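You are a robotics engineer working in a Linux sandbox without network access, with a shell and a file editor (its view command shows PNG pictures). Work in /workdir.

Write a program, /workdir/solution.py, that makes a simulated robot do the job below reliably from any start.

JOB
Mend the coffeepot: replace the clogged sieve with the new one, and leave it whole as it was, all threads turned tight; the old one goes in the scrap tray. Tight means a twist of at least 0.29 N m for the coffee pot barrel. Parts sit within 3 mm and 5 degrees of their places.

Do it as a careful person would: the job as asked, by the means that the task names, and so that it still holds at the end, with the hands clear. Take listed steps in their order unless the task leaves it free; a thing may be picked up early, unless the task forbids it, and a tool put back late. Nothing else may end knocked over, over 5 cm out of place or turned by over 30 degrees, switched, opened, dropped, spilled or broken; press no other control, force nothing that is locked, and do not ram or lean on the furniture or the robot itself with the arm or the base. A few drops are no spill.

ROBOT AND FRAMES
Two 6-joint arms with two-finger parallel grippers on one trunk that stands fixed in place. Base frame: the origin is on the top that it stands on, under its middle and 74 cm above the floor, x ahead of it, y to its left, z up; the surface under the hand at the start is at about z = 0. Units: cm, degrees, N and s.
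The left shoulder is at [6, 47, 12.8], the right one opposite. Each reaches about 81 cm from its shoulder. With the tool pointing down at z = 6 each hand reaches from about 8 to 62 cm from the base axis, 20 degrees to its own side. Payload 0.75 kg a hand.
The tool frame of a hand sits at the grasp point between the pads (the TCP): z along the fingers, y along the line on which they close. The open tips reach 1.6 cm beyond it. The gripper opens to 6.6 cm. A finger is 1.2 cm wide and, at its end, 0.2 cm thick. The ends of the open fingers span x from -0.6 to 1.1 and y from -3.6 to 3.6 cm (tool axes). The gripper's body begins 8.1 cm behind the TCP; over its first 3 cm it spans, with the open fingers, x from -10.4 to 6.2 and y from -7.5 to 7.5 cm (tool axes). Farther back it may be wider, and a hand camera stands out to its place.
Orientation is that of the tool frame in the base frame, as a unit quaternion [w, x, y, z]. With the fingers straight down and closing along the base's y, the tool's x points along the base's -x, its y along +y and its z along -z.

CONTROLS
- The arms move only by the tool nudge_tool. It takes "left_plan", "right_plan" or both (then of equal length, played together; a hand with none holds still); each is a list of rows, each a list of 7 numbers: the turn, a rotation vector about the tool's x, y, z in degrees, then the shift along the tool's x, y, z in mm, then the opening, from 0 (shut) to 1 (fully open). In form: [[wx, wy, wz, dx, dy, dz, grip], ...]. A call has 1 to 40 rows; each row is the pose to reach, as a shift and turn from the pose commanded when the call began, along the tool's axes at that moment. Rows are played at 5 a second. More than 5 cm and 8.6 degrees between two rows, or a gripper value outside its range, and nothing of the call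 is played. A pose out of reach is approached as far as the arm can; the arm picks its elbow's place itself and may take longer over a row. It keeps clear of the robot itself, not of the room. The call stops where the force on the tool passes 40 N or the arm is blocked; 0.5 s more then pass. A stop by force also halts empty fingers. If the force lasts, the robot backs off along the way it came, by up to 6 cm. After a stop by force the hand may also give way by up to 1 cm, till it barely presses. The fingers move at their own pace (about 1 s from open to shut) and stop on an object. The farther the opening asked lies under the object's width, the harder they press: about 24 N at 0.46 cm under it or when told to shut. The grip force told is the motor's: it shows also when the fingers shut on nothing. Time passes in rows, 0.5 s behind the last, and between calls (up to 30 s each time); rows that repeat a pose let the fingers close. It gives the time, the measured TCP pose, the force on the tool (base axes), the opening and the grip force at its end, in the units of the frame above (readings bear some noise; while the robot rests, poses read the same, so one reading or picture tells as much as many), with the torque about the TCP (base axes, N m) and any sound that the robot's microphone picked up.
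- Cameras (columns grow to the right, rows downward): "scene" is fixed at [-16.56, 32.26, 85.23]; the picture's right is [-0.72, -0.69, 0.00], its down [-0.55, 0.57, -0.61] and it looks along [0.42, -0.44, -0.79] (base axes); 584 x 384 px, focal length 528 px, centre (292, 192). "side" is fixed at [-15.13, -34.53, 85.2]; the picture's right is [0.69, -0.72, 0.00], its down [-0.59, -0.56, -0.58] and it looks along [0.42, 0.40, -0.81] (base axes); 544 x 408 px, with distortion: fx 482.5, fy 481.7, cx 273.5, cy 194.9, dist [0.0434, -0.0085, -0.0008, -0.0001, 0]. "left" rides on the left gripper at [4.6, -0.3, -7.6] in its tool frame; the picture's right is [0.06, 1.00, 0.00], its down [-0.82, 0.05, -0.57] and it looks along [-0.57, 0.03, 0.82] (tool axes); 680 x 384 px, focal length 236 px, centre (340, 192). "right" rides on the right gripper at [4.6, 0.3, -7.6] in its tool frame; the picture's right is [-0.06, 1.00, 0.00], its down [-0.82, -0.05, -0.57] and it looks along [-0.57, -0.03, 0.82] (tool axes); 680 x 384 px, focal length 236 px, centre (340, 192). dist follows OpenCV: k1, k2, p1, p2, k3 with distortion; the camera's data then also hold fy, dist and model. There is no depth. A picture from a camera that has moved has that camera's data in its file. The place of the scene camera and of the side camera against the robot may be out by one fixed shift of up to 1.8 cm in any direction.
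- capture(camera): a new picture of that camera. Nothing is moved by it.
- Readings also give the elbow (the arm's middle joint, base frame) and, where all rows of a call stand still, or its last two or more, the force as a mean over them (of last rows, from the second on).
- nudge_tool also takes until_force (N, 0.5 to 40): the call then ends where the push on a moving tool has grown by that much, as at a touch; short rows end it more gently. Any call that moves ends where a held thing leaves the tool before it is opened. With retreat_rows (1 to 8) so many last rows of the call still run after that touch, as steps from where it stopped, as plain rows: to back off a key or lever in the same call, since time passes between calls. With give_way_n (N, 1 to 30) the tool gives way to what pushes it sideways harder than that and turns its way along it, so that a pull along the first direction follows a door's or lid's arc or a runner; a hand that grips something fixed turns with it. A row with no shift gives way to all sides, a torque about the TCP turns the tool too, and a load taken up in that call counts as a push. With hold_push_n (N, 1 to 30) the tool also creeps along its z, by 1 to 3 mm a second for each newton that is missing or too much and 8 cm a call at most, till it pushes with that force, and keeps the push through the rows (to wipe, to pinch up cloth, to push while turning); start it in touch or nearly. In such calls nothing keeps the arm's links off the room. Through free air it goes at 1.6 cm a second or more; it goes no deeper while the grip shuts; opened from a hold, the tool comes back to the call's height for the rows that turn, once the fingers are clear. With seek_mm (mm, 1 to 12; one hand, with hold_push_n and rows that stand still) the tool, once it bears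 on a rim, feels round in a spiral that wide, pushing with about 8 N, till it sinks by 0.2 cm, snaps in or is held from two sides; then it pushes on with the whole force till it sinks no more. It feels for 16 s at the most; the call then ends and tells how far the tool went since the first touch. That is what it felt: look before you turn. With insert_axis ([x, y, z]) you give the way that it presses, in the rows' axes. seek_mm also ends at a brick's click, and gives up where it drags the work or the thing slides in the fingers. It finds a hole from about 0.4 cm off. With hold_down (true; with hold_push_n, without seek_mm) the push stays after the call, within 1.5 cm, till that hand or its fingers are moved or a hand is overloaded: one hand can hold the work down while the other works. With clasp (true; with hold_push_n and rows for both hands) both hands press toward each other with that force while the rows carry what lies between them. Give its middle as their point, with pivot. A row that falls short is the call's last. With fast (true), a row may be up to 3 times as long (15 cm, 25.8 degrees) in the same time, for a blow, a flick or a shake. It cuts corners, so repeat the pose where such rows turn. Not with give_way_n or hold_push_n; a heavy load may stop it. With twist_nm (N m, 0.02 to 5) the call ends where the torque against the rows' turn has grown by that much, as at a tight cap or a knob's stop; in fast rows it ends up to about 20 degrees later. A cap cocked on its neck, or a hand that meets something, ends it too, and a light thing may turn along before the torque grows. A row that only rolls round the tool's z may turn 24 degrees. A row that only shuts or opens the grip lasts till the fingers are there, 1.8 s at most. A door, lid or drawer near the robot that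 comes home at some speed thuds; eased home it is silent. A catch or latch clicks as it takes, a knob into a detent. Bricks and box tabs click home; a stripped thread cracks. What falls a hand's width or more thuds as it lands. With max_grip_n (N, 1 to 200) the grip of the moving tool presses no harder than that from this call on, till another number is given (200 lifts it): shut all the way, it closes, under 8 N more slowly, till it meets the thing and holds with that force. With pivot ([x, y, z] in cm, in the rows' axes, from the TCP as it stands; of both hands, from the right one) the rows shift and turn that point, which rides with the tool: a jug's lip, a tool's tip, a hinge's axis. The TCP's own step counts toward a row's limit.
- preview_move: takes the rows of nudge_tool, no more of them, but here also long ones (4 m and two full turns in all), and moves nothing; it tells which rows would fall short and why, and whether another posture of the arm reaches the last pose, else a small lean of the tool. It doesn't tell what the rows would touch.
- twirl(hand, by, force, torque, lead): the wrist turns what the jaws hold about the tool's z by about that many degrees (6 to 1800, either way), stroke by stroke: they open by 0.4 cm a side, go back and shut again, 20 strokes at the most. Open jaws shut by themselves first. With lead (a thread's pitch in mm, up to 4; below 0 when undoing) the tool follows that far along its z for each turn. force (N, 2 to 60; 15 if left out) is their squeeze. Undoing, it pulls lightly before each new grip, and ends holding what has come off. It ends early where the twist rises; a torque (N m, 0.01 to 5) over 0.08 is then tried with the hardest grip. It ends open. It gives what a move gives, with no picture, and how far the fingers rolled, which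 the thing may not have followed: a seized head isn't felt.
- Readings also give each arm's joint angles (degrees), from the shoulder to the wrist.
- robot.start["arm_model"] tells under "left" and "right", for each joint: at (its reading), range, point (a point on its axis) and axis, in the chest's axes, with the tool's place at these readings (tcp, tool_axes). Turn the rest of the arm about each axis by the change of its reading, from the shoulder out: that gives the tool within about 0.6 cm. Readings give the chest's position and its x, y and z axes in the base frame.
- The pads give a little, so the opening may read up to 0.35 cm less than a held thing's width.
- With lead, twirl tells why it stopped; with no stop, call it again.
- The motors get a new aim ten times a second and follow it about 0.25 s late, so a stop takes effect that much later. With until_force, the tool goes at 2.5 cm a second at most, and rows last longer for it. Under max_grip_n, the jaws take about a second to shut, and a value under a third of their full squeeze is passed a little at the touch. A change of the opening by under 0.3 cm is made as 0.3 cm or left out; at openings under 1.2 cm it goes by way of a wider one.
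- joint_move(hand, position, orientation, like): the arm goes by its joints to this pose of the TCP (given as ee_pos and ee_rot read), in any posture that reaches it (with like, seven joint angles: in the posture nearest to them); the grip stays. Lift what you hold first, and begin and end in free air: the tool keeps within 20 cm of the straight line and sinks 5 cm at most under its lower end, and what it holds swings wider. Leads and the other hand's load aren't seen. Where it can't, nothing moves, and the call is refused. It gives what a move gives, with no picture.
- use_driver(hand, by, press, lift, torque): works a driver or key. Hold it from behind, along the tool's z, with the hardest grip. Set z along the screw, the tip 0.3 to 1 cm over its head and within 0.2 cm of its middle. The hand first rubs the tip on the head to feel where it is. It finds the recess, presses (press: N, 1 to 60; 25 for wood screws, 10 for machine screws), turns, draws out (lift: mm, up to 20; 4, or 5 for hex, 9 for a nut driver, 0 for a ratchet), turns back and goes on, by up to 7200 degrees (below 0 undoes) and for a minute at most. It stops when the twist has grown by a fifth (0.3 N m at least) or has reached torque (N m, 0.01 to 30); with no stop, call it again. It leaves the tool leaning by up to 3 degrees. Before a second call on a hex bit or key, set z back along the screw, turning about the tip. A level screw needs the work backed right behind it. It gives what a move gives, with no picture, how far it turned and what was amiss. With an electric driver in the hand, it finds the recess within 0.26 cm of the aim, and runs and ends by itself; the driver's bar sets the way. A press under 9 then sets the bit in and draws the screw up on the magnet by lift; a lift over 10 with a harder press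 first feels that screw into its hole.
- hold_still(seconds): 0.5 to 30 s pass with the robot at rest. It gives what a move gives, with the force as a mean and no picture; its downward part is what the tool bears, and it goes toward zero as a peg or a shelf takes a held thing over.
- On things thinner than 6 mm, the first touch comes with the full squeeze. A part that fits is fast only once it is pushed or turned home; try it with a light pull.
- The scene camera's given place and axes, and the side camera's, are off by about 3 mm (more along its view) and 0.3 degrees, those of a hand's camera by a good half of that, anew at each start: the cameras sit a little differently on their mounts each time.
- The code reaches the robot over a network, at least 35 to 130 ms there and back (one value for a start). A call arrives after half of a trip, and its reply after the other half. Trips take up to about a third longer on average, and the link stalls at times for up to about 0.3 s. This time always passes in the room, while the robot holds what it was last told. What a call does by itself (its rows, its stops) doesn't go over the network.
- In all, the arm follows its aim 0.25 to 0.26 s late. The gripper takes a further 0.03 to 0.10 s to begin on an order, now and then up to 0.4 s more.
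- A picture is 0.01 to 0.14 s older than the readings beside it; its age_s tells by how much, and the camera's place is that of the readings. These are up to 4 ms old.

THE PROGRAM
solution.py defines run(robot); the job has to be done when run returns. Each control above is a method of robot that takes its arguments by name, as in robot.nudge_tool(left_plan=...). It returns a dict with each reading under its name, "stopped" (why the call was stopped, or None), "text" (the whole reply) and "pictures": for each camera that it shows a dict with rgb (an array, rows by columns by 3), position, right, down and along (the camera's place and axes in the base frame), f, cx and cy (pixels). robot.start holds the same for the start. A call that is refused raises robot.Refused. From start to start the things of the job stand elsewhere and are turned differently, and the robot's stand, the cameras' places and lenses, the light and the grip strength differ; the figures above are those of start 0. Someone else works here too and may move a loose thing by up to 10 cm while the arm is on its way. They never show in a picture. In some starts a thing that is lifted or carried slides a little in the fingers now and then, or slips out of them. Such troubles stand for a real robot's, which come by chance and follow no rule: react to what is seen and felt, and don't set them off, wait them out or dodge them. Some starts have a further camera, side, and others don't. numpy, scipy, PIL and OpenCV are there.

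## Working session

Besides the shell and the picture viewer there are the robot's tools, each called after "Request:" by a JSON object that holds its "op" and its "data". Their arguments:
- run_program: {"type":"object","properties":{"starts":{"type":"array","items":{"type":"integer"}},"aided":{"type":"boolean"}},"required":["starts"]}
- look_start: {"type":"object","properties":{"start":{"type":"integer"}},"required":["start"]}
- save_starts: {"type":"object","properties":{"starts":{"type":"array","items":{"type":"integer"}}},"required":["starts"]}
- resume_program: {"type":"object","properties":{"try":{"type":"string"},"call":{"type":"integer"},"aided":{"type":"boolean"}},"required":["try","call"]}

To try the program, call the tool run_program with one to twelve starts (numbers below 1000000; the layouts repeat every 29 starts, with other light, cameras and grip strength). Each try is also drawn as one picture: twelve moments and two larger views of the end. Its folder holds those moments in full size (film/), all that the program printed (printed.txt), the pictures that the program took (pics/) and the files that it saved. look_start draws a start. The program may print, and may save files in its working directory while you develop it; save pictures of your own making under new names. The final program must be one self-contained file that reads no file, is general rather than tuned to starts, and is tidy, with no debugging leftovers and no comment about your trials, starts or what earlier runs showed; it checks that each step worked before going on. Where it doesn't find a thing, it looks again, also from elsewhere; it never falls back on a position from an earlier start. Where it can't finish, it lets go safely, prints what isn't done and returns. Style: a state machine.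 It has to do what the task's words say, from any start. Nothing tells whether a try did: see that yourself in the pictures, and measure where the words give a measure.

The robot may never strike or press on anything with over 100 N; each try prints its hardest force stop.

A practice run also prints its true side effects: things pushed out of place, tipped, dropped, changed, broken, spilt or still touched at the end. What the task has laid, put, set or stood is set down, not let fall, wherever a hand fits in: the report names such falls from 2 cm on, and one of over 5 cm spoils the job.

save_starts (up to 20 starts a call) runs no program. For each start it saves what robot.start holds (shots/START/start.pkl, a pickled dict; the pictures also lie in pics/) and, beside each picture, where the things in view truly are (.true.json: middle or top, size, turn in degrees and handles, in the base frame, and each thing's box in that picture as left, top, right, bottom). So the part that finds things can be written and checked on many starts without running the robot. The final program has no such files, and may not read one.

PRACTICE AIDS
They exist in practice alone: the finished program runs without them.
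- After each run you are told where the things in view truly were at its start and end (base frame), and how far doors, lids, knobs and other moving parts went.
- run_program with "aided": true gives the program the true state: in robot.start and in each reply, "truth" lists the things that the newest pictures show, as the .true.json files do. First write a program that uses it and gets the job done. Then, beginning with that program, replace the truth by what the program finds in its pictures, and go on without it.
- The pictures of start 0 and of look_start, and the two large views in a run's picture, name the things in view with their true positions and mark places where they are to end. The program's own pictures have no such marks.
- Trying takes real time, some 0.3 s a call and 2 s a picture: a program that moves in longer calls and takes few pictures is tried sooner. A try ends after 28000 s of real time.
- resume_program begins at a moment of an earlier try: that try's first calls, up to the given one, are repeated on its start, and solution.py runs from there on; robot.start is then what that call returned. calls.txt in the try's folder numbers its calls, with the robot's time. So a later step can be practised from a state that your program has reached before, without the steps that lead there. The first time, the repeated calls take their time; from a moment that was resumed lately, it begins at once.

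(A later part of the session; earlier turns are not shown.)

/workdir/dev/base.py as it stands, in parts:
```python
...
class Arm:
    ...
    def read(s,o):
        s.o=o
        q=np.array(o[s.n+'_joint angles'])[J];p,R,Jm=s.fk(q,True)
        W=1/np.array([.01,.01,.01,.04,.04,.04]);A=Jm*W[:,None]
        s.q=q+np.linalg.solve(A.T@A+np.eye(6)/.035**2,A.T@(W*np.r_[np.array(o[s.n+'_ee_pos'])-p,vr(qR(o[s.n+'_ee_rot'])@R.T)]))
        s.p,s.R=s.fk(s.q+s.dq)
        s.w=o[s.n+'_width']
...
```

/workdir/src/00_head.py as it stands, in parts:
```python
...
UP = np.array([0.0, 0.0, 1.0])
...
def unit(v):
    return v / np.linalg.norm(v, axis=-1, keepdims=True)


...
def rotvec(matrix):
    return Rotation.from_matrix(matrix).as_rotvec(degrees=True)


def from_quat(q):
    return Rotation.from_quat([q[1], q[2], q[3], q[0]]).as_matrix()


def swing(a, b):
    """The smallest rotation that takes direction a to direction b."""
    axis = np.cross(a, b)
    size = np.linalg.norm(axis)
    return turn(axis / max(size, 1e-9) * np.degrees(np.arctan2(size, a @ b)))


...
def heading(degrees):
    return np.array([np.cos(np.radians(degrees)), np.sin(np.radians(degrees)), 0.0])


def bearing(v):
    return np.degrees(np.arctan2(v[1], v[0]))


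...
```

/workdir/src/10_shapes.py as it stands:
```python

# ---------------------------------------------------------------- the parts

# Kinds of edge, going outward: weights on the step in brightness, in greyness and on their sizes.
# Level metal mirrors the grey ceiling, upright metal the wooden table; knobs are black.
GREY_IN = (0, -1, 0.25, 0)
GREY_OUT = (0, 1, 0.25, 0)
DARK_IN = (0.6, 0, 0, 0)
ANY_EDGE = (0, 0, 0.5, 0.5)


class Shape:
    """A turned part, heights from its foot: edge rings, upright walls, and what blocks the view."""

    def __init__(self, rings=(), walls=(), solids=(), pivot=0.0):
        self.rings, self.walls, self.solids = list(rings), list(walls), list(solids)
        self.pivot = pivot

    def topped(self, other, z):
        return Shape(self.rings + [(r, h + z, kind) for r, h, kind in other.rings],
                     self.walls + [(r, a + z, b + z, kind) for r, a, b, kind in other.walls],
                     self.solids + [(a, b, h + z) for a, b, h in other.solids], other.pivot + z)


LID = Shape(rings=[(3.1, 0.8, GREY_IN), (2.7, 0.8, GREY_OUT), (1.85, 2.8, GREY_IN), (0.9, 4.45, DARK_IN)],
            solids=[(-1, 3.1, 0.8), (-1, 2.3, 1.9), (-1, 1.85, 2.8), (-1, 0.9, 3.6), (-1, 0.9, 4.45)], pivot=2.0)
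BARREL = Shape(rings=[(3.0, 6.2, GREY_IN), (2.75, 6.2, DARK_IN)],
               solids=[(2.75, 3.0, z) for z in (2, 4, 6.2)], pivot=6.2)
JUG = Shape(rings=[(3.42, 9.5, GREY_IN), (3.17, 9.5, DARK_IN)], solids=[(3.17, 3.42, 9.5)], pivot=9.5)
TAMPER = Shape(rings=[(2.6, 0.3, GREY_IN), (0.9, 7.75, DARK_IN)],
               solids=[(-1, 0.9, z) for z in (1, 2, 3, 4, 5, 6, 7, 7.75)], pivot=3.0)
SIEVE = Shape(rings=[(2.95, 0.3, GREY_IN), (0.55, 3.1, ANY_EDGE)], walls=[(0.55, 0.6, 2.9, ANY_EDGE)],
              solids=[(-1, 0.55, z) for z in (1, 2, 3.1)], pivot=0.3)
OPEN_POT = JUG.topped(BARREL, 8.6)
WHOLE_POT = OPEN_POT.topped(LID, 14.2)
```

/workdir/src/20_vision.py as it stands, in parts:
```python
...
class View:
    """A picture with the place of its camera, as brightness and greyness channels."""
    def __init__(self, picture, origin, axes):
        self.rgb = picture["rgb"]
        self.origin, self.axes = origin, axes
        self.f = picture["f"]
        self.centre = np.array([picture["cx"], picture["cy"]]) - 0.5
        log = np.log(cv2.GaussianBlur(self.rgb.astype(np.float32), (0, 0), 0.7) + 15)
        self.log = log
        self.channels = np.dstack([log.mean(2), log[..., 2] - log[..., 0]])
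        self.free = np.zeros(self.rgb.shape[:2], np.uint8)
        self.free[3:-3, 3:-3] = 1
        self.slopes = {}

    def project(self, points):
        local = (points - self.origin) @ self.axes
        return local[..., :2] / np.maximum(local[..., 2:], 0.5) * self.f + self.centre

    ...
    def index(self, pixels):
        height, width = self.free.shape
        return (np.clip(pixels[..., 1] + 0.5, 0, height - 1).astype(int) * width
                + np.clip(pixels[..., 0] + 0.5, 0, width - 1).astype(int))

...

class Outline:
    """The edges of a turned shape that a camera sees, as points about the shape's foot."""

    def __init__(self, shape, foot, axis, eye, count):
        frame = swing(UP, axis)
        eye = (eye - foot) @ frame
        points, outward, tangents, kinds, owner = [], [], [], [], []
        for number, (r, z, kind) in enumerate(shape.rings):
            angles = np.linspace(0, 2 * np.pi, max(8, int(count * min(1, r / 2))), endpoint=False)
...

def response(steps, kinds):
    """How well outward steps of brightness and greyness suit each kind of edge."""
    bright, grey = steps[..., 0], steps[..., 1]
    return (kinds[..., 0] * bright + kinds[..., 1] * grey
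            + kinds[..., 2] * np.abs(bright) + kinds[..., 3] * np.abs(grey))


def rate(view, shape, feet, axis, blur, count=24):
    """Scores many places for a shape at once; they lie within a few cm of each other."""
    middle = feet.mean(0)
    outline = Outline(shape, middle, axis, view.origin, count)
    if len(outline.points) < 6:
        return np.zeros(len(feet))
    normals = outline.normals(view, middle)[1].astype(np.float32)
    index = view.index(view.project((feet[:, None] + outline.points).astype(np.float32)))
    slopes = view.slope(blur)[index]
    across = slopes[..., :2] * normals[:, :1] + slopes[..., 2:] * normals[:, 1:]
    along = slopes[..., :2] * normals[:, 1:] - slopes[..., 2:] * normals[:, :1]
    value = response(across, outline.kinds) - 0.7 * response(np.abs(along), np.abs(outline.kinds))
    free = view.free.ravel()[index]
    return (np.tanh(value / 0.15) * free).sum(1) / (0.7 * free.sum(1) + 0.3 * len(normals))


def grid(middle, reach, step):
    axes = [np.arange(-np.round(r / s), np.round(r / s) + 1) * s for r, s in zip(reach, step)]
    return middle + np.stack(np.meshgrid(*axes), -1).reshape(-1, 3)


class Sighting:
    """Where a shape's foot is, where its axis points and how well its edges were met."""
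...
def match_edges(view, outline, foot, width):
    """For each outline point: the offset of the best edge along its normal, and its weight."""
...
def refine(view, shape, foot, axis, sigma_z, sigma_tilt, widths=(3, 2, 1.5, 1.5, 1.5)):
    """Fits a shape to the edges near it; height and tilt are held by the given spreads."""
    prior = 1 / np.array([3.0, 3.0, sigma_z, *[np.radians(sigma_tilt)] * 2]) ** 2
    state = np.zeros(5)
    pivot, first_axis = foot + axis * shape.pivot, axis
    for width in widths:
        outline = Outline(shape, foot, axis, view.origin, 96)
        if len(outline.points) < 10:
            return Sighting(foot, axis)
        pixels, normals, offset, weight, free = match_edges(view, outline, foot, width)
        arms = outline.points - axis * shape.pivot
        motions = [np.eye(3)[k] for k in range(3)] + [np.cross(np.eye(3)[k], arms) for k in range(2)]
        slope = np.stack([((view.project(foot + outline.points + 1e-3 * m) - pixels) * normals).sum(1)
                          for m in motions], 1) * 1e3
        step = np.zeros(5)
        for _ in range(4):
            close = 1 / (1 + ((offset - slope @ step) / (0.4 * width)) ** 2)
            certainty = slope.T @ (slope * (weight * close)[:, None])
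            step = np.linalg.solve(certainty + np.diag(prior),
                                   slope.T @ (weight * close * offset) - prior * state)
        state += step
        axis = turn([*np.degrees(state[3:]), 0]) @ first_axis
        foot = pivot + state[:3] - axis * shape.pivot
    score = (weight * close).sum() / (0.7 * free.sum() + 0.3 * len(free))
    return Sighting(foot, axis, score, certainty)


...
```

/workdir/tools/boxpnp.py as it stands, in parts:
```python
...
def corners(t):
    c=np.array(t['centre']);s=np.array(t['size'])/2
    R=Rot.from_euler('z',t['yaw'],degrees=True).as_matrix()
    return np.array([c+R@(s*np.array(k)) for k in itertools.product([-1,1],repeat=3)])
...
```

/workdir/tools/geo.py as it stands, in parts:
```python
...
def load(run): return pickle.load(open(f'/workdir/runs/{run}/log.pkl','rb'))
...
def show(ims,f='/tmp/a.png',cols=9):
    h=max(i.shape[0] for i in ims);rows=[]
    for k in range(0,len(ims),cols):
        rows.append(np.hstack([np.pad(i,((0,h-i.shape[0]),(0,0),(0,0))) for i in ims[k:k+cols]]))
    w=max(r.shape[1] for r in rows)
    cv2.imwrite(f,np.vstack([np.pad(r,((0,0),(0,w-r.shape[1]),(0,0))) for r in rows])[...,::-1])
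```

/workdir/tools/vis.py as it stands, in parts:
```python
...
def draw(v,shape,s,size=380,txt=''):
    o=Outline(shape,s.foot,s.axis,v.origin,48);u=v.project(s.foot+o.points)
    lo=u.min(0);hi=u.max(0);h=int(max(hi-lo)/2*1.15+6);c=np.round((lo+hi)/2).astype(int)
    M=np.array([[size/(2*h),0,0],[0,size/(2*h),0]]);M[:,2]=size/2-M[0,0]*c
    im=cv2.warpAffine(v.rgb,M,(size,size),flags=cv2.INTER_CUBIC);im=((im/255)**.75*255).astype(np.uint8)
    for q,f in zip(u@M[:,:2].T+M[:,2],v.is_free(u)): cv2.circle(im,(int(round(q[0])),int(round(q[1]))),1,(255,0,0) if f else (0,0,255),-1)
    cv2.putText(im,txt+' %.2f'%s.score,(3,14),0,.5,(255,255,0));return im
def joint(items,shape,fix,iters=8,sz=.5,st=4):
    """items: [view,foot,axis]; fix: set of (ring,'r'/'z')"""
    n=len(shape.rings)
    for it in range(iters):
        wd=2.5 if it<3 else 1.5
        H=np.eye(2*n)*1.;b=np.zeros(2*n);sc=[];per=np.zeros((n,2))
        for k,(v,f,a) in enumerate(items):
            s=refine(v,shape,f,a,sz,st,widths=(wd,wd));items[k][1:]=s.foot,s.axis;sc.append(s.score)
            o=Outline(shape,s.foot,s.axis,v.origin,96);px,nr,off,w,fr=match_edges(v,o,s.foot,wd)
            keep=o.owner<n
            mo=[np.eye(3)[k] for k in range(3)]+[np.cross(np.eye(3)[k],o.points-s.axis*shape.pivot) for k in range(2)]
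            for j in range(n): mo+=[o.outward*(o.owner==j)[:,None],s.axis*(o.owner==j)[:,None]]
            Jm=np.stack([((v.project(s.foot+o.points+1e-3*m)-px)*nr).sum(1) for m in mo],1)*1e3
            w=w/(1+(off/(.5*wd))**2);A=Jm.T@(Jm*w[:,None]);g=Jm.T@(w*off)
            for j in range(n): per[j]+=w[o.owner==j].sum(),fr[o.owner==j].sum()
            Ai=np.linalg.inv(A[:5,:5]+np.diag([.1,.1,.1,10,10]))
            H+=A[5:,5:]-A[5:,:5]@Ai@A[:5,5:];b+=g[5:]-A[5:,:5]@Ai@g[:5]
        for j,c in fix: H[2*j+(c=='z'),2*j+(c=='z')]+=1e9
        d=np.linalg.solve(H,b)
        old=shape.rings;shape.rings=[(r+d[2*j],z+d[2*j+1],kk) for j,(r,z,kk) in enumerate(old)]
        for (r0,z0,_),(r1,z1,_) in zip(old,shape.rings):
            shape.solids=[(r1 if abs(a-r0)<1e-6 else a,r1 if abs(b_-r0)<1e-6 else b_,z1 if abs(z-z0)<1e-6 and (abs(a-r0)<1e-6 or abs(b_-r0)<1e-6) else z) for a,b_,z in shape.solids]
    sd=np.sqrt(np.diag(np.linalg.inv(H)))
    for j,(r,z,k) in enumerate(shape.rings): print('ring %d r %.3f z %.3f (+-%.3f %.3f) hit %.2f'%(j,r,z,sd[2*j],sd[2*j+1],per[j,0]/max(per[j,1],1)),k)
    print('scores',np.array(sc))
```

View /tmp/a.png

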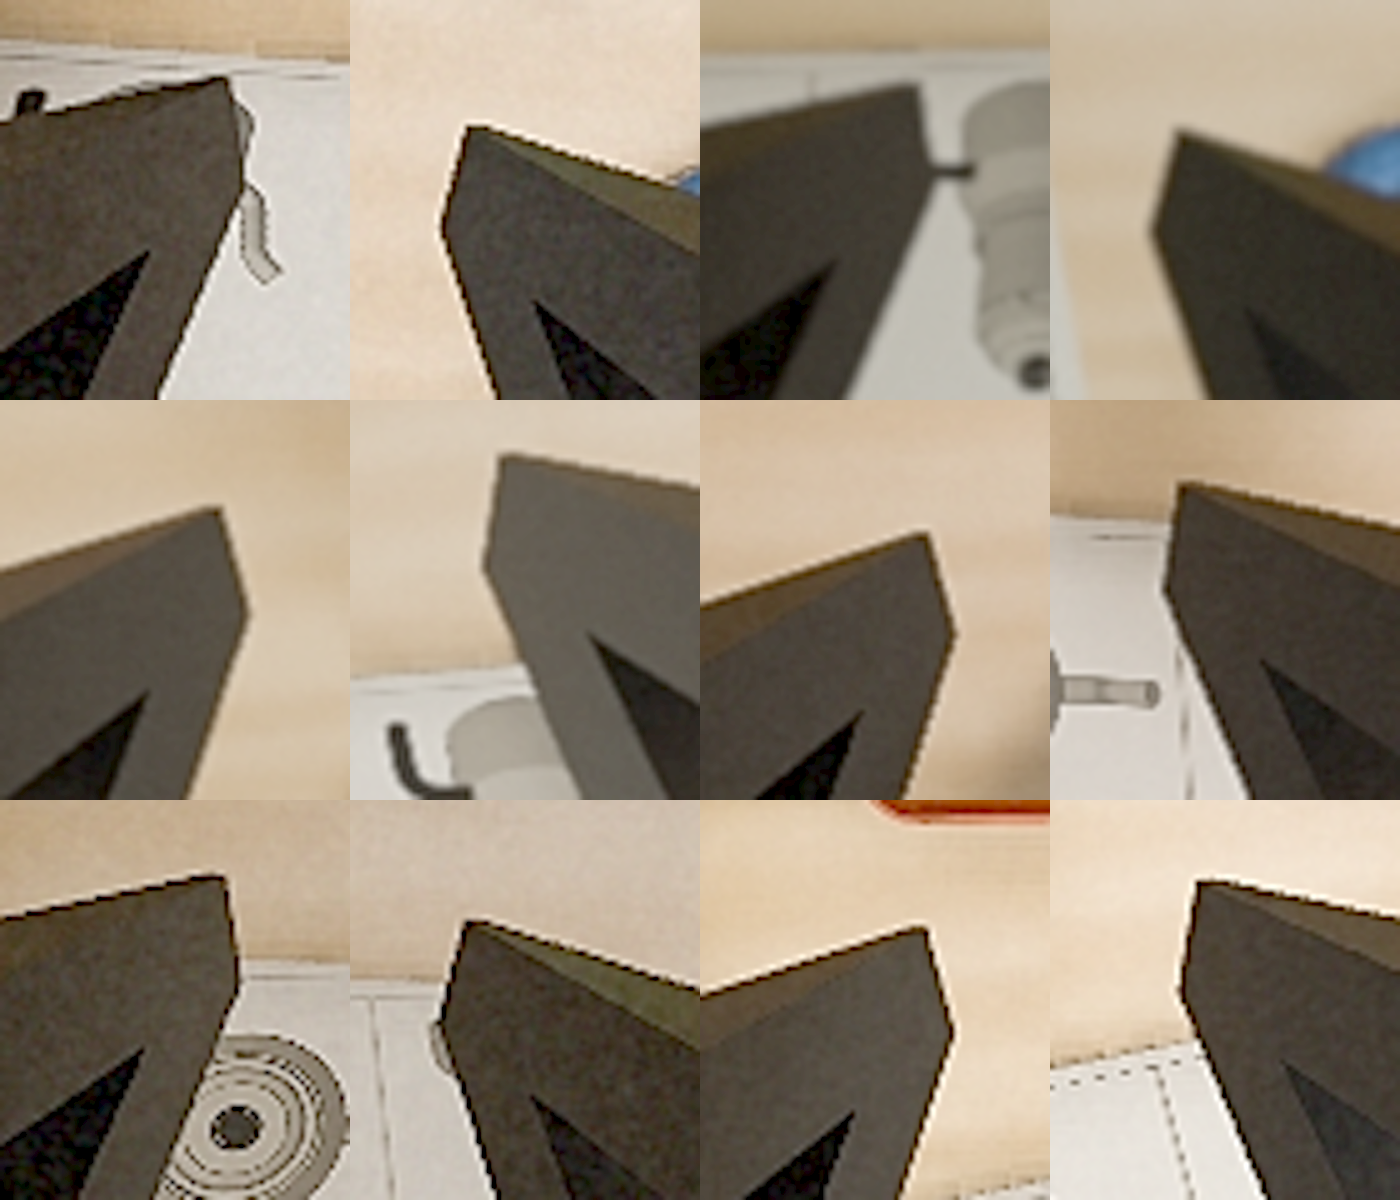

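```bash
cd /workdir && python3 - <<'E'
import re
s=open('src/10_shapes.py').read()
new='''
# ---------------------------------------------------------------- the parts

# Kinds of edge, going outward: weights on the step in brightness, in greyness and on their sizes.
# Level metal mirrors the grey ceiling, upright metal the wooden table; knobs are black.
GREY_IN = (0, -1, 0.25, 0)
GREY_OUT = (0, 1, 0.25, 0)
DARK_IN = (0.6, 0, 0, 0)
ANY_EDGE = (0, 0, 0.5, 0.5)


class Outline:
    """The edges of a shape that a camera sees, as points about the shape's foot."""

    def __init__(self, points, outward, tangents, kinds):
        self.points, self.outward, self.tangents = points, outward, tangents
        self.kinds = np.array(kinds, np.float32)

    def normals(self, view, foot):
        pixels = view.project(foot + self.points)
        along = unit(view.project(foot + self.points + 0.01 * self.tangents) - pixels + 1e-9)
        normals = along[:, ::-1] * [1, -1]
        out = view.project(foot + self.points + 0.01 * self.outward) - pixels
        return pixels, normals * np.sign((normals * out).sum(1))[:, None]


class Turned:
    """A round part, heights from its foot: edge rings, upright walls, and what blocks the view."""

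    def __init__(self, rings=(), walls=(), solids=(), pivot=0.0):
        self.rings, self.walls, self.solids = list(rings), list(walls), list(solids)
        self.pivot = pivot

    def topped(self, other, z):
        return Turned(self.rings + [(r, h + z, kind) for r, h, kind in other.rings],
                      self.walls + [(r, a + z, b + z, kind) for r, a, b, kind in other.walls],
                      self.solids + [(a, b, h + z) for a, b, h in other.solids], other.pivot + z)

    def shows(self, points, eye):
        seen = np.ones(len(points), bool)
        radius = np.hypot(points[:, 0], points[:, 1])
        for inner, outer, z in self.solids:
            share = (z - points[:, 2]) / (eye[2] - points[:, 2])
            crossing = np.linalg.norm((points + (eye - points) * share[:, None])[:, :2], axis=1)
            clear = np.where(radius < inner + 0.01, crossing < inner - 0.05, crossing > outer + 0.05)
            seen &= clear | (share < 0.004) | (share > 1)
        return seen

    def outline(self, foot, axis, eye, count):
        frame = swing(UP, axis)
        eye = (eye - foot) @ frame
        points, outward, tangents, kinds = [], [], [], []
        for r, z, kind in self.rings:
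            angles = np.linspace(0, 2 * np.pi, max(8, int(count * min(1, r / 2))), endpoint=False)
            radial = np.c_[np.cos(angles), np.sin(angles), 0 * angles]
            points.append(radial * r + UP * z)
            outward.append(radial)
            tangents.append(np.cross(UP, radial))
            kinds += [kind] * len(angles)
        for r, low, high, kind in self.walls:
            spread = np.degrees(np.arccos(min(1, r / max(np.hypot(*eye[:2]), 1e-3))))
            heights = np.linspace(low, high, max(2, int(count * (high - low) / 25)))
            for side in (-1, 1) if spread > 10 else ():
                radial = heading(bearing(eye) + side * spread)
                points.append(radial * r + UP * heights[:, None])
                outward.append(np.tile(radial, (len(heights), 1)))
                tangents.append(np.tile(UP, (len(heights), 1)))
                kinds += [kind] * len(heights)
        seen = self.shows(np.vstack(points), eye)
        return Outline(*(np.vstack(part)[seen] @ frame.T for part in (points, outward, tangents)),
                       np.array(kinds)[seen])


def along_path(corners, spacing):
    """Evenly spaced points on a broken line, with its direction at each."""
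    points, tangents = [], []
    for a, b in zip(corners, corners[1:]):
        count = max(1, round(np.linalg.norm(b - a) / spacing))
        points.append(a + (b - a) * (np.arange(count)[:, None] + 0.5) / count)
        tangents.append(np.tile(unit(b - a), (count, 1)))
    return np.vstack(points), np.vstack(tangents)


class Fingertips:
    """The dark ends of both fingers in the tool frame."""

    EDGE = np.array([[-1.0, 0.9, -1.0], [-0.25, 0.0, 1.65], [0.75, 0.0, 1.65], [1.3, 0.0, -1.0]])
    pivot = 0.0

    def __init__(self, width):
        self.edges = [(self.EDGE + [0, width / 2, 0]) * [1, side, 1] for side in (-1, 1)]

    def outline(self, foot, axis, eye, count):
        points, tangents, outward = [], [], []
        for edge in self.edges:
            on_edge, directions = along_path(edge, 8 / count)
            across = np.cross(directions, unit(on_edge - eye))
            points.append(on_edge)
            tangents.append(directions)
            outward.append(across * np.sign(((on_edge - edge.mean(0)) * across).sum(1))[:, None])
        points = np.vstack(points)
        return Outline(points, np.vstack(outward), np.vstack(tangents), [DARK_IN] * len(points))


LID = Turned(rings=[(3.1, 0.82, GREY_IN), (2.75, 0.99, GREY_OUT), (2.0, 2.78, GREY_IN), (1.0, 4.17, DARK_IN)],
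             solids=[(-1, 3.1, 0.82), (-1, 2.4, 1.9), (-1, 2.0, 2.78), (-1, 1.0, 3.5), (-1, 1.0, 4.17)], pivot=2.0)
BARREL = Turned(rings=[(3.0, 6.2, GREY_IN), (2.75, 6.2, DARK_IN)],
                solids=[(2.75, 3.0, z) for z in (2, 4, 6.2)], pivot=6.2)
JUG = Turned(rings=[(3.42, 9.5, GREY_IN), (3.17, 9.5, DARK_IN)], solids=[(3.17, 3.42, 9.5)], pivot=9.5)
TAMPER = Turned(rings=[(2.6, 0.3, GREY_IN), (0.95, 7.75, DARK_IN)],
                solids=[(-1, 0.95, z) for z in (1, 2, 3, 4, 5, 6, 7, 7.75)], pivot=3.0)
SIEVE = Turned(rings=[(2.95, 0.3, GREY_IN), (0.5, 3.1, ANY_EDGE)], walls=[(0.5, 0.6, 2.9, ANY_EDGE)],
               solids=[(-1, 0.5, z) for z in (1, 2, 3.1)], pivot=0.3)
OPEN_POT = JUG.topped(BARREL, 8.6)
WHOLE_POT = OPEN_POT.topped(LID, 14.2)

'''
open('src/10_shapes.py','w').write(new)
v=open('src/20_vision.py').read()
a=v.index('class Outline:');b=v.index('def response(')
v=v[:a]+v[b:]
v=v.replace('Outline(shape, middle, axis, view.origin, count)','shape.outline(middle, axis, view.origin, count)').replace('Outline(shape, foot, axis, view.origin, 96)','shape.outline(foot, axis, view.origin, 96)')
v=v.replace('log[..., 2] - log[..., 0]])','log @ np.float32([-0.25, -1.5, 1.75])])')
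open('src/20_vision.py','w').write(v)
t=open('tools/vis.py').read()
t=t.replace('o=Outline(shape,s.foot,s.axis,v.origin,48)','o=shape.outline(s.foot,s.axis,v.origin,48)')
t=t[:t.index('def joint(')]
open('tools/vis.py','w').write(t)
E
cat > /tmp/f.py <<'E'
from vis import *
V=[]
for s in range(40):
    st=pickle.load(open(f'/workdir/shots/{s}/start.pkl','rb'))
    for h in ('left','right'):
        p=st['pictures'][h];R=from_quat(st[h+'_ee_rot']);tcp=np.array(st[h+'_ee_pos'])
        A=Rotation.from_matrix(np.stack([p['right'],p['down'],p['along']],1)).as_matrix()
        V.append((h,View(p,(np.array(p['position'])-tcp)@R,R.T@A),st[h+'_width']))
for h in ('left','right'):
    print(h,np.mean([v.origin for k,v,w in V if k==h],0).round(3),np.std([v.origin for k,v,w in V if k==h],0).round(3),np.std([rotvec(v.axes) for k,v,w in V if k==h],0),np.mean([rotvec(v.axes) for k,v,w in V if k==h],0),np.std([v.f for k,v,w in V if k==h]),np.std([w for k,v,w in V if k==h]))
ims=[]
for h,v,w in V[:6]:
    F=Fingertips(w);ims.append(draw(v,F,Sighting(np.zeros(3),UP),600))
show([i[150:450] for i in ims],cols=2)
pickle.dump([(h,dict(rgb=v.rgb,f=v.f,cx=340,cy=192),v.origin,v.axes,w) for h,v,w in V],open('/tmp/V.pkl','wb'))
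E
./py /tmp/f.py
```

```text
left [ 4.64 -0.28 -7.6 ] [0.04 0.04 0.02] [0.07 0.07 0.06] [-28.11 -26.41  83.62] 0.0 0.006538348415311055
right [ 4.65  0.28 -7.61] [0.07 0.07 0.01] [0.07 0.07 0.06] [-26.85 -28.54  90.2 ] 0.0 0.006538348415311055
```

View /tmp/a.png

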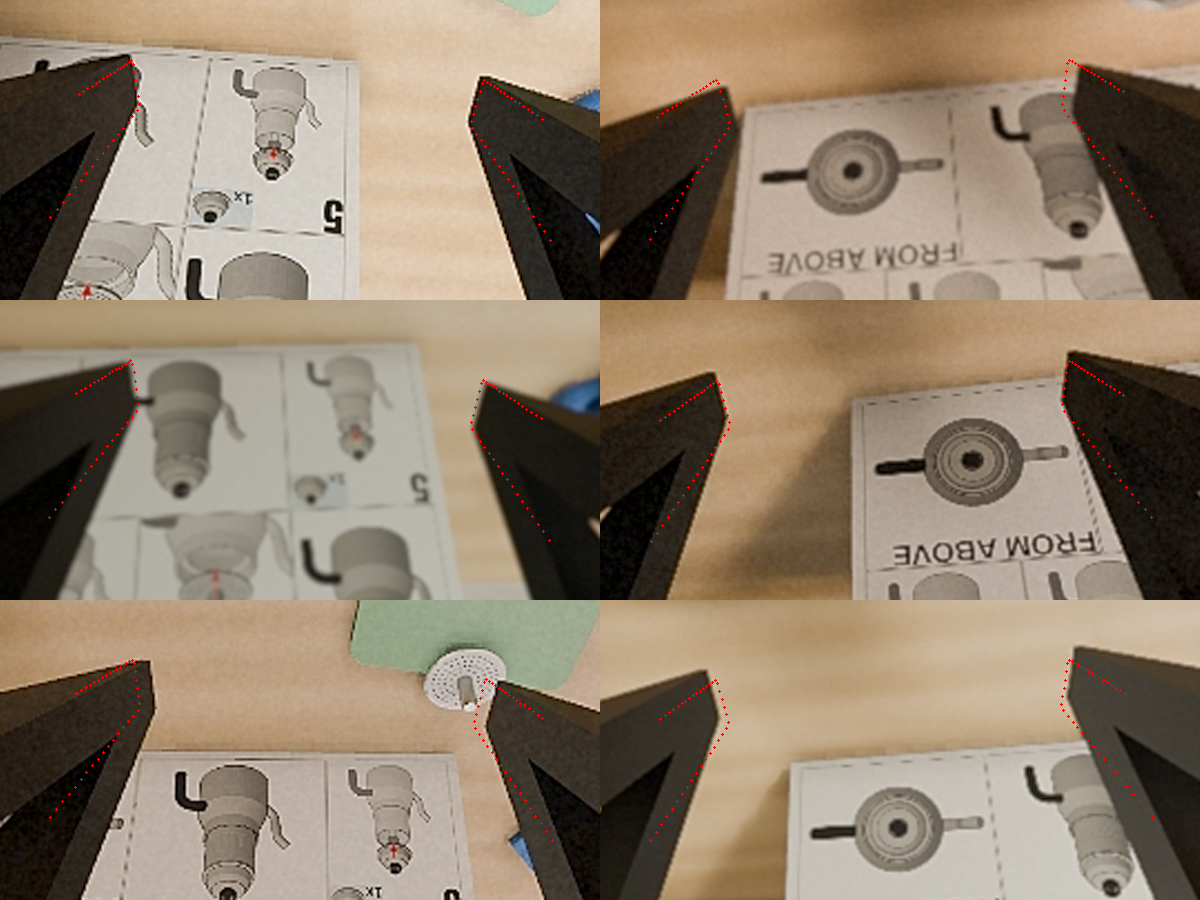

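```bash
cd /workdir && cat > /tmp/f.py <<'E'
from vis import *
V=[(h,View(p,o,A),w) for h,p,o,A,w in pickle.load(open('/tmp/V.pkl','rb'))]
E=np.array([[-0.8, 1.75, -1.0], [-0.25, 0.1, 1.65], [0.75, 0.0, 1.65], [1.55, 0.0, -1.0]])
Fingertips.EDGE=E
def fit(v,w):
    F=Fingertips(w);feet=grid(np.zeros(3),[.6,.6,.6],[.06,.06,.15])
    return refine(v,F,feet[rate(v,F,feet,UP,1.0).argmax()],UP,1.0,0.01)
S=[fit(v,w) for h,v,w in V]
par=[(0,1),(1,0),(1,1),(2,0),(3,0),(1,2)]
for it in range(10):
    H=np.eye(len(par))*10;b=np.zeros(len(par));rms=[]
    for k,(h,v,w) in enumerate(V):
        F=Fingertips(w);s=S[k]=refine(v,F,S[k].foot,UP,1.,.01,widths=(4,2) if it<4 else (1.5,1.5))
        o=F.outline(s.foot,UP,v.origin,96);px,nr,off,wt,fr=match_edges(v,o,s.foot,4 if it<4 else 1.5)
        cols=[((v.project(s.foot+o.points+1e-3*m)-px)*nr).sum(1)*1e3 for m in np.eye(3)]
        for i,j in par:
            Fingertips.EDGE=E.copy();Fingertips.EDGE[i,j]+=1e-4
            if j==2: Fingertips.EDGE[2,2]+=1e-4
            o2=Fingertips(w).outline(s.foot,UP,v.origin,96)
            cols.append(((v.project(s.foot+o2.points)-px)*nr).sum(1)*1e4)
        Fingertips.EDGE=E
        J=np.stack(cols,1);wt=wt/(1+(off/(2 if it<4 else .7))**2);A=J.T@(J*wt[:,None]);g=J.T@(wt*off);rms.append(np.median(abs(off)))
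        P=np.eye(3)/.17**2*.5;Ai=np.linalg.inv(A[:3,:3]+P);g[:3]-=P@s.foot
        H+=A[3:,3:]-A[3:,:3]@Ai@A[:3,3:];b+=g[3:]-A[3:,:3]@Ai@g[:3]
    H[-1,-1]+=1e9
    d=np.linalg.solve(H,b)
    for (i,j),x in zip(par,d):E[i,j]+=x
    f=np.array([s.foot for s in S])
    print(E.round(3).tolist(),f[0::2].mean(0),f[1::2].mean(0),f.std(0),np.median(rms),np.min([s.score for s in S]))
S2=[fit(v,w) for h,v,w in V]
print(np.abs(np.array([s.foot for s in S2])-f).max(0),np.array([s.score for s in S2]))
ims=[draw(v,Fingertips(w),s,600)[150:450] for (h,v,w),s in list(zip(V,S))[:6]]
show(ims,cols=2)
E
./py /tmp/f.py
```

```text
[[-0.8, 1.852, -1.0], [-0.332, 0.021, 1.65], [0.76, 0.0, 1.65], [1.608, 0.0, -1.0]] [ 0.12 -0.04 -0.02] [ 0.12  0.04 -0.07] [0.17 0.15 0.34] 0.9198704063892365 0.18389468554328925
[[-0.8, 1.724, -1.0], [-0.508, 0.011, 1.65], [0.655, 0.0, 1.65], [1.511, 0.0, -1.0]] [ 0.11 -0.03 -0.11] [ 0.11  0.04 -0.15] [0.17 0.15 0.33] 0.5745397489517927 0.1918856217071499
[[-0.8, 1.742, -1.0], [-0.565, 0.027, 1.65], [0.659, 0.0, 1.65], [1.515, 0.0, -1.0]] [ 0.22 -0.03 -0.14] [ 0.22  0.04 -0.18] [0.18 0.15 0.36] 0.5679634707048535 0.19044463831477698
[[-0.8, 1.732, -1.0], [-0.625, 0.043, 1.65], [0.647, 0.0, 1.65], [1.505, 0.0, -1.0]] [ 0.21 -0.03 -0.13] [ 0.21  0.04 -0.16] [0.18 0.15 0.37] 0.5677088713273406 0.1855266037494594
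[[-0.8, 1.985, -1.0], [-0.474, 0.039, 1.65], [0.799, 0.0, 1.65], [1.658, 0.0, -1.0]] [ 0.22 -0.04 -0.11] [ 0.22  0.04 -0.14] [0.19 0.15 0.38] 0.5403634775429964 0.16244299313981359
[[-0.8, 1.992, -1.0], [-0.462, 0.032, 1.65], [0.793, 0.0, 1.65], [1.657, 0.0, -1.0]] [ 0.09 -0.03 -0.12] [ 0.09  0.03 -0.13] [0.19 0.14 0.38] 0.905975691974163 0.09431306696724727
[[-0.8, 1.99, -1.0], [-0.464, 0.032, 1.65], [0.795, 0.0, 1.65], [1.657, 0.0, -1.0]] [ 0.08 -0.03 -0.13] [ 0.07  0.03 -0.14] [0.19 0.14 0.37] 0.5555690182372928 0.16594504409103164
[[-0.8, 1.986, -1.0], [-0.467, 0.032, 1.65], [0.795, 0.0, 1.65], [1.655, 0.0, -1.0]] [ 0.08 -0.03 -0.13] [ 0.07  0.03 -0.13] [0.19 0.14 0.38] 0.5425210613757372 0.16347196955297416
[[-0.8, 1.983, -1.0], [-0.47, 0.032, 1.65], [0.794, 0.0, 1.65], [1.655, 0.0, -1.0]] [ 0.08 -0.03 -0.13] [ 0.07  0.03 -0.13] [0.19 0.14 0.37] 0.545753063634038 0.1641006728733524
[[-0.8, 1.982, -1.0], [-0.472, 0.032, 1.65], [0.795, 0.0, 1.65], [1.655, 0.0, -1.0]] [ 0.08 -0.03 -0.13] [ 0.07  0.03 -0.13] [0.19 0.14 0.37] 0.5528493858873844 0.16640640738668735
[0.74 0.48 2.36] [0.37 0.43 0.42 0.48 0.41 0.39 0.52 0.36 0.48 0.45 0.39 0.5  0.43 0.51 0.47 0.42 0.38 0.52 0.39 0.44 0.42 0.37 0.41 0.45 0.43 0.36 0.33 0.46 0.41 0.45 0.41 0.52 0.44 0.47 0.4  0.45 0.42 0.35 0.5
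 0.45 0.4  0.38 0.44 0.48 0.49 0.52 0.4  0.47 0.4  0.36 0.5  0.49 0.49 0.48 0.47 0.49 0.32 0.44 0.47 0.42 0.49 0.44 0.51 0.49 0.42 0.49 0.51 0.44 0.5  0.37 0.36 0.43 0.45 0.41 0.36 0.4  0.36 0.47
 0.36 0.33]
```

View /tmp/a.png

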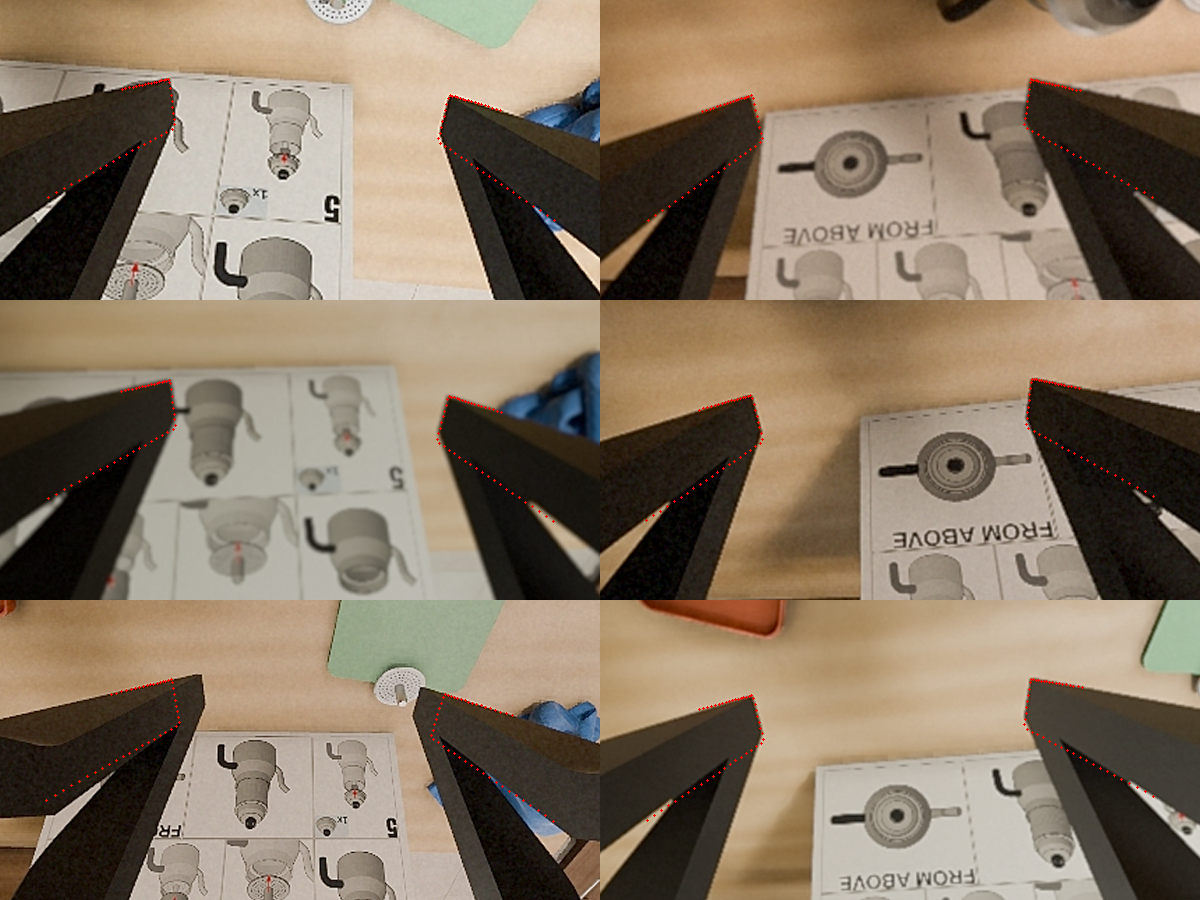

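```bash
cd /workdir && sed -i 's/^E=np.array.*/E=np.array([[-1.1, 0, -1.0], [-0.25, 0.0, 1.65], [0.75, 0.05, 1.65], [1.5, 0.8, -1.0]])/; s/^par=.*/par=[(0,0),(1,0),(2,1),(2,0),(3,1),(1,2)]/' /tmp/f.py && ./py /tmp/f.py
```

```text
[[-0.484, 0.0, -1.0], [-0.036, 0.0, 1.65], [0.941, 0.038, 1.65], [1.5, 1.256, -1.0]] [ 0.18 -0.02 -0.48] [ 0.2   0.04 -0.58] [0.17 0.14 0.22] 1.1053864564746618 0.31496852339726744
[[-0.452, 0.0, -1.0], [0.006, 0.0, 1.65], [0.996, 0.006, 1.65], [1.5, 1.34, -1.0]] [-0.11 -0.02 -0.07] [-0.09  0.03 -0.14] [0.17 0.13 0.17] 0.24455244839191437 0.6829708844825066
[[-0.446, 0.0, -1.0], [0.011, 0.0, 1.65], [1.003, 0.003, 1.65], [1.5, 1.352, -1.0]] [-0.14 -0.02 -0.08] [-0.12  0.03 -0.16] [0.17 0.13 0.17] 0.1750919669866562 0.6950989306941969
[[-0.447, 0.0, -1.0], [0.011, 0.0, 1.65], [1.003, 0.003, 1.65], [1.5, 1.351, -1.0]] [-0.15 -0.02 -0.08] [-0.13  0.03 -0.16] [0.17 0.13 0.17] 0.1718744896352291 0.689368615434778
[[-0.456, 0.0, -1.0], [0.002, 0.0, 1.65], [0.992, 0.004, 1.65], [1.5, 1.307, -1.0]] [-0.15 -0.02 -0.08] [-0.13  0.03 -0.16] [0.17 0.13 0.17] 0.16812551021575928 0.640403480955165
[[-0.454, 0.0, -1.0], [0.004, 0.0, 1.65], [0.994, 0.004, 1.65], [1.5, 1.314, -1.0]] [-0.14 -0.02 -0.07] [-0.12  0.03 -0.16] [0.17 0.13 0.17] 0.17329548299312592 0.6236239336552862
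[[-0.454, 0.0, -1.0], [0.005, 0.0, 1.65], [0.994, 0.004, 1.65], [1.5, 1.315, -1.0]] [-0.14 -0.02 -0.07] [-0.12  0.03 -0.15] [0.17 0.13 0.17] 0.1683865301311016 0.638251462217134
[[-0.454, 0.0, -1.0], [0.004, 0.0, 1.65], [0.994, 0.004, 1.65], [1.5, 1.314, -1.0]] [-0.14 -0.02 -0.07] [-0.12  0.03 -0.15] [0.17 0.13 0.17] 0.16868136823177338 0.6355810688843851
[[-0.454, 0.0, -1.0], [0.004, 0.0, 1.65], [0.994, 0.004, 1.65], [1.5, 1.314, -1.0]] [-0.14 -0.02 -0.07] [-0.12  0.03 -0.15] [0.17 0.13 0.17] 0.1646362729370594 0.6357219919079794
[[-0.454, 0.0, -1.0], [0.004, 0.0, 1.65], [0.994, 0.004, 1.65], [1.5, 1.314, -1.0]] [-0.14 -0.02 -0.07] [-0.12  0.03 -0.15] [0.17 0.13 0.17] 0.16552689298987389 0.6345723265712298
[0. 0. 0.] [0.77 0.72 0.79 0.91 0.8  0.8  0.81 0.66 0.9  0.91 0.82 0.9  0.84 0.91 0.81 0.79 0.75 0.89 0.74 0.81 0.81 0.77 0.79 0.78 0.78 0.73 0.65 0.84 0.84 0.87 0.75 0.84 0.84 0.89 0.78 0.86 0.85 0.64 0.86
 0.83 0.8  0.77 0.86 0.9  0.89 0.91 0.78 0.88 0.75 0.65 0.9  0.88 0.84 0.87 0.79 0.87 0.74 0.86 0.85 0.87 0.86 0.87 0.83 0.89 0.88 0.9  0.87 0.89 0.84 0.77 0.68 0.81 0.79 0.77 0.71 0.78 0.75 0.91
 0.69 0.67]
```

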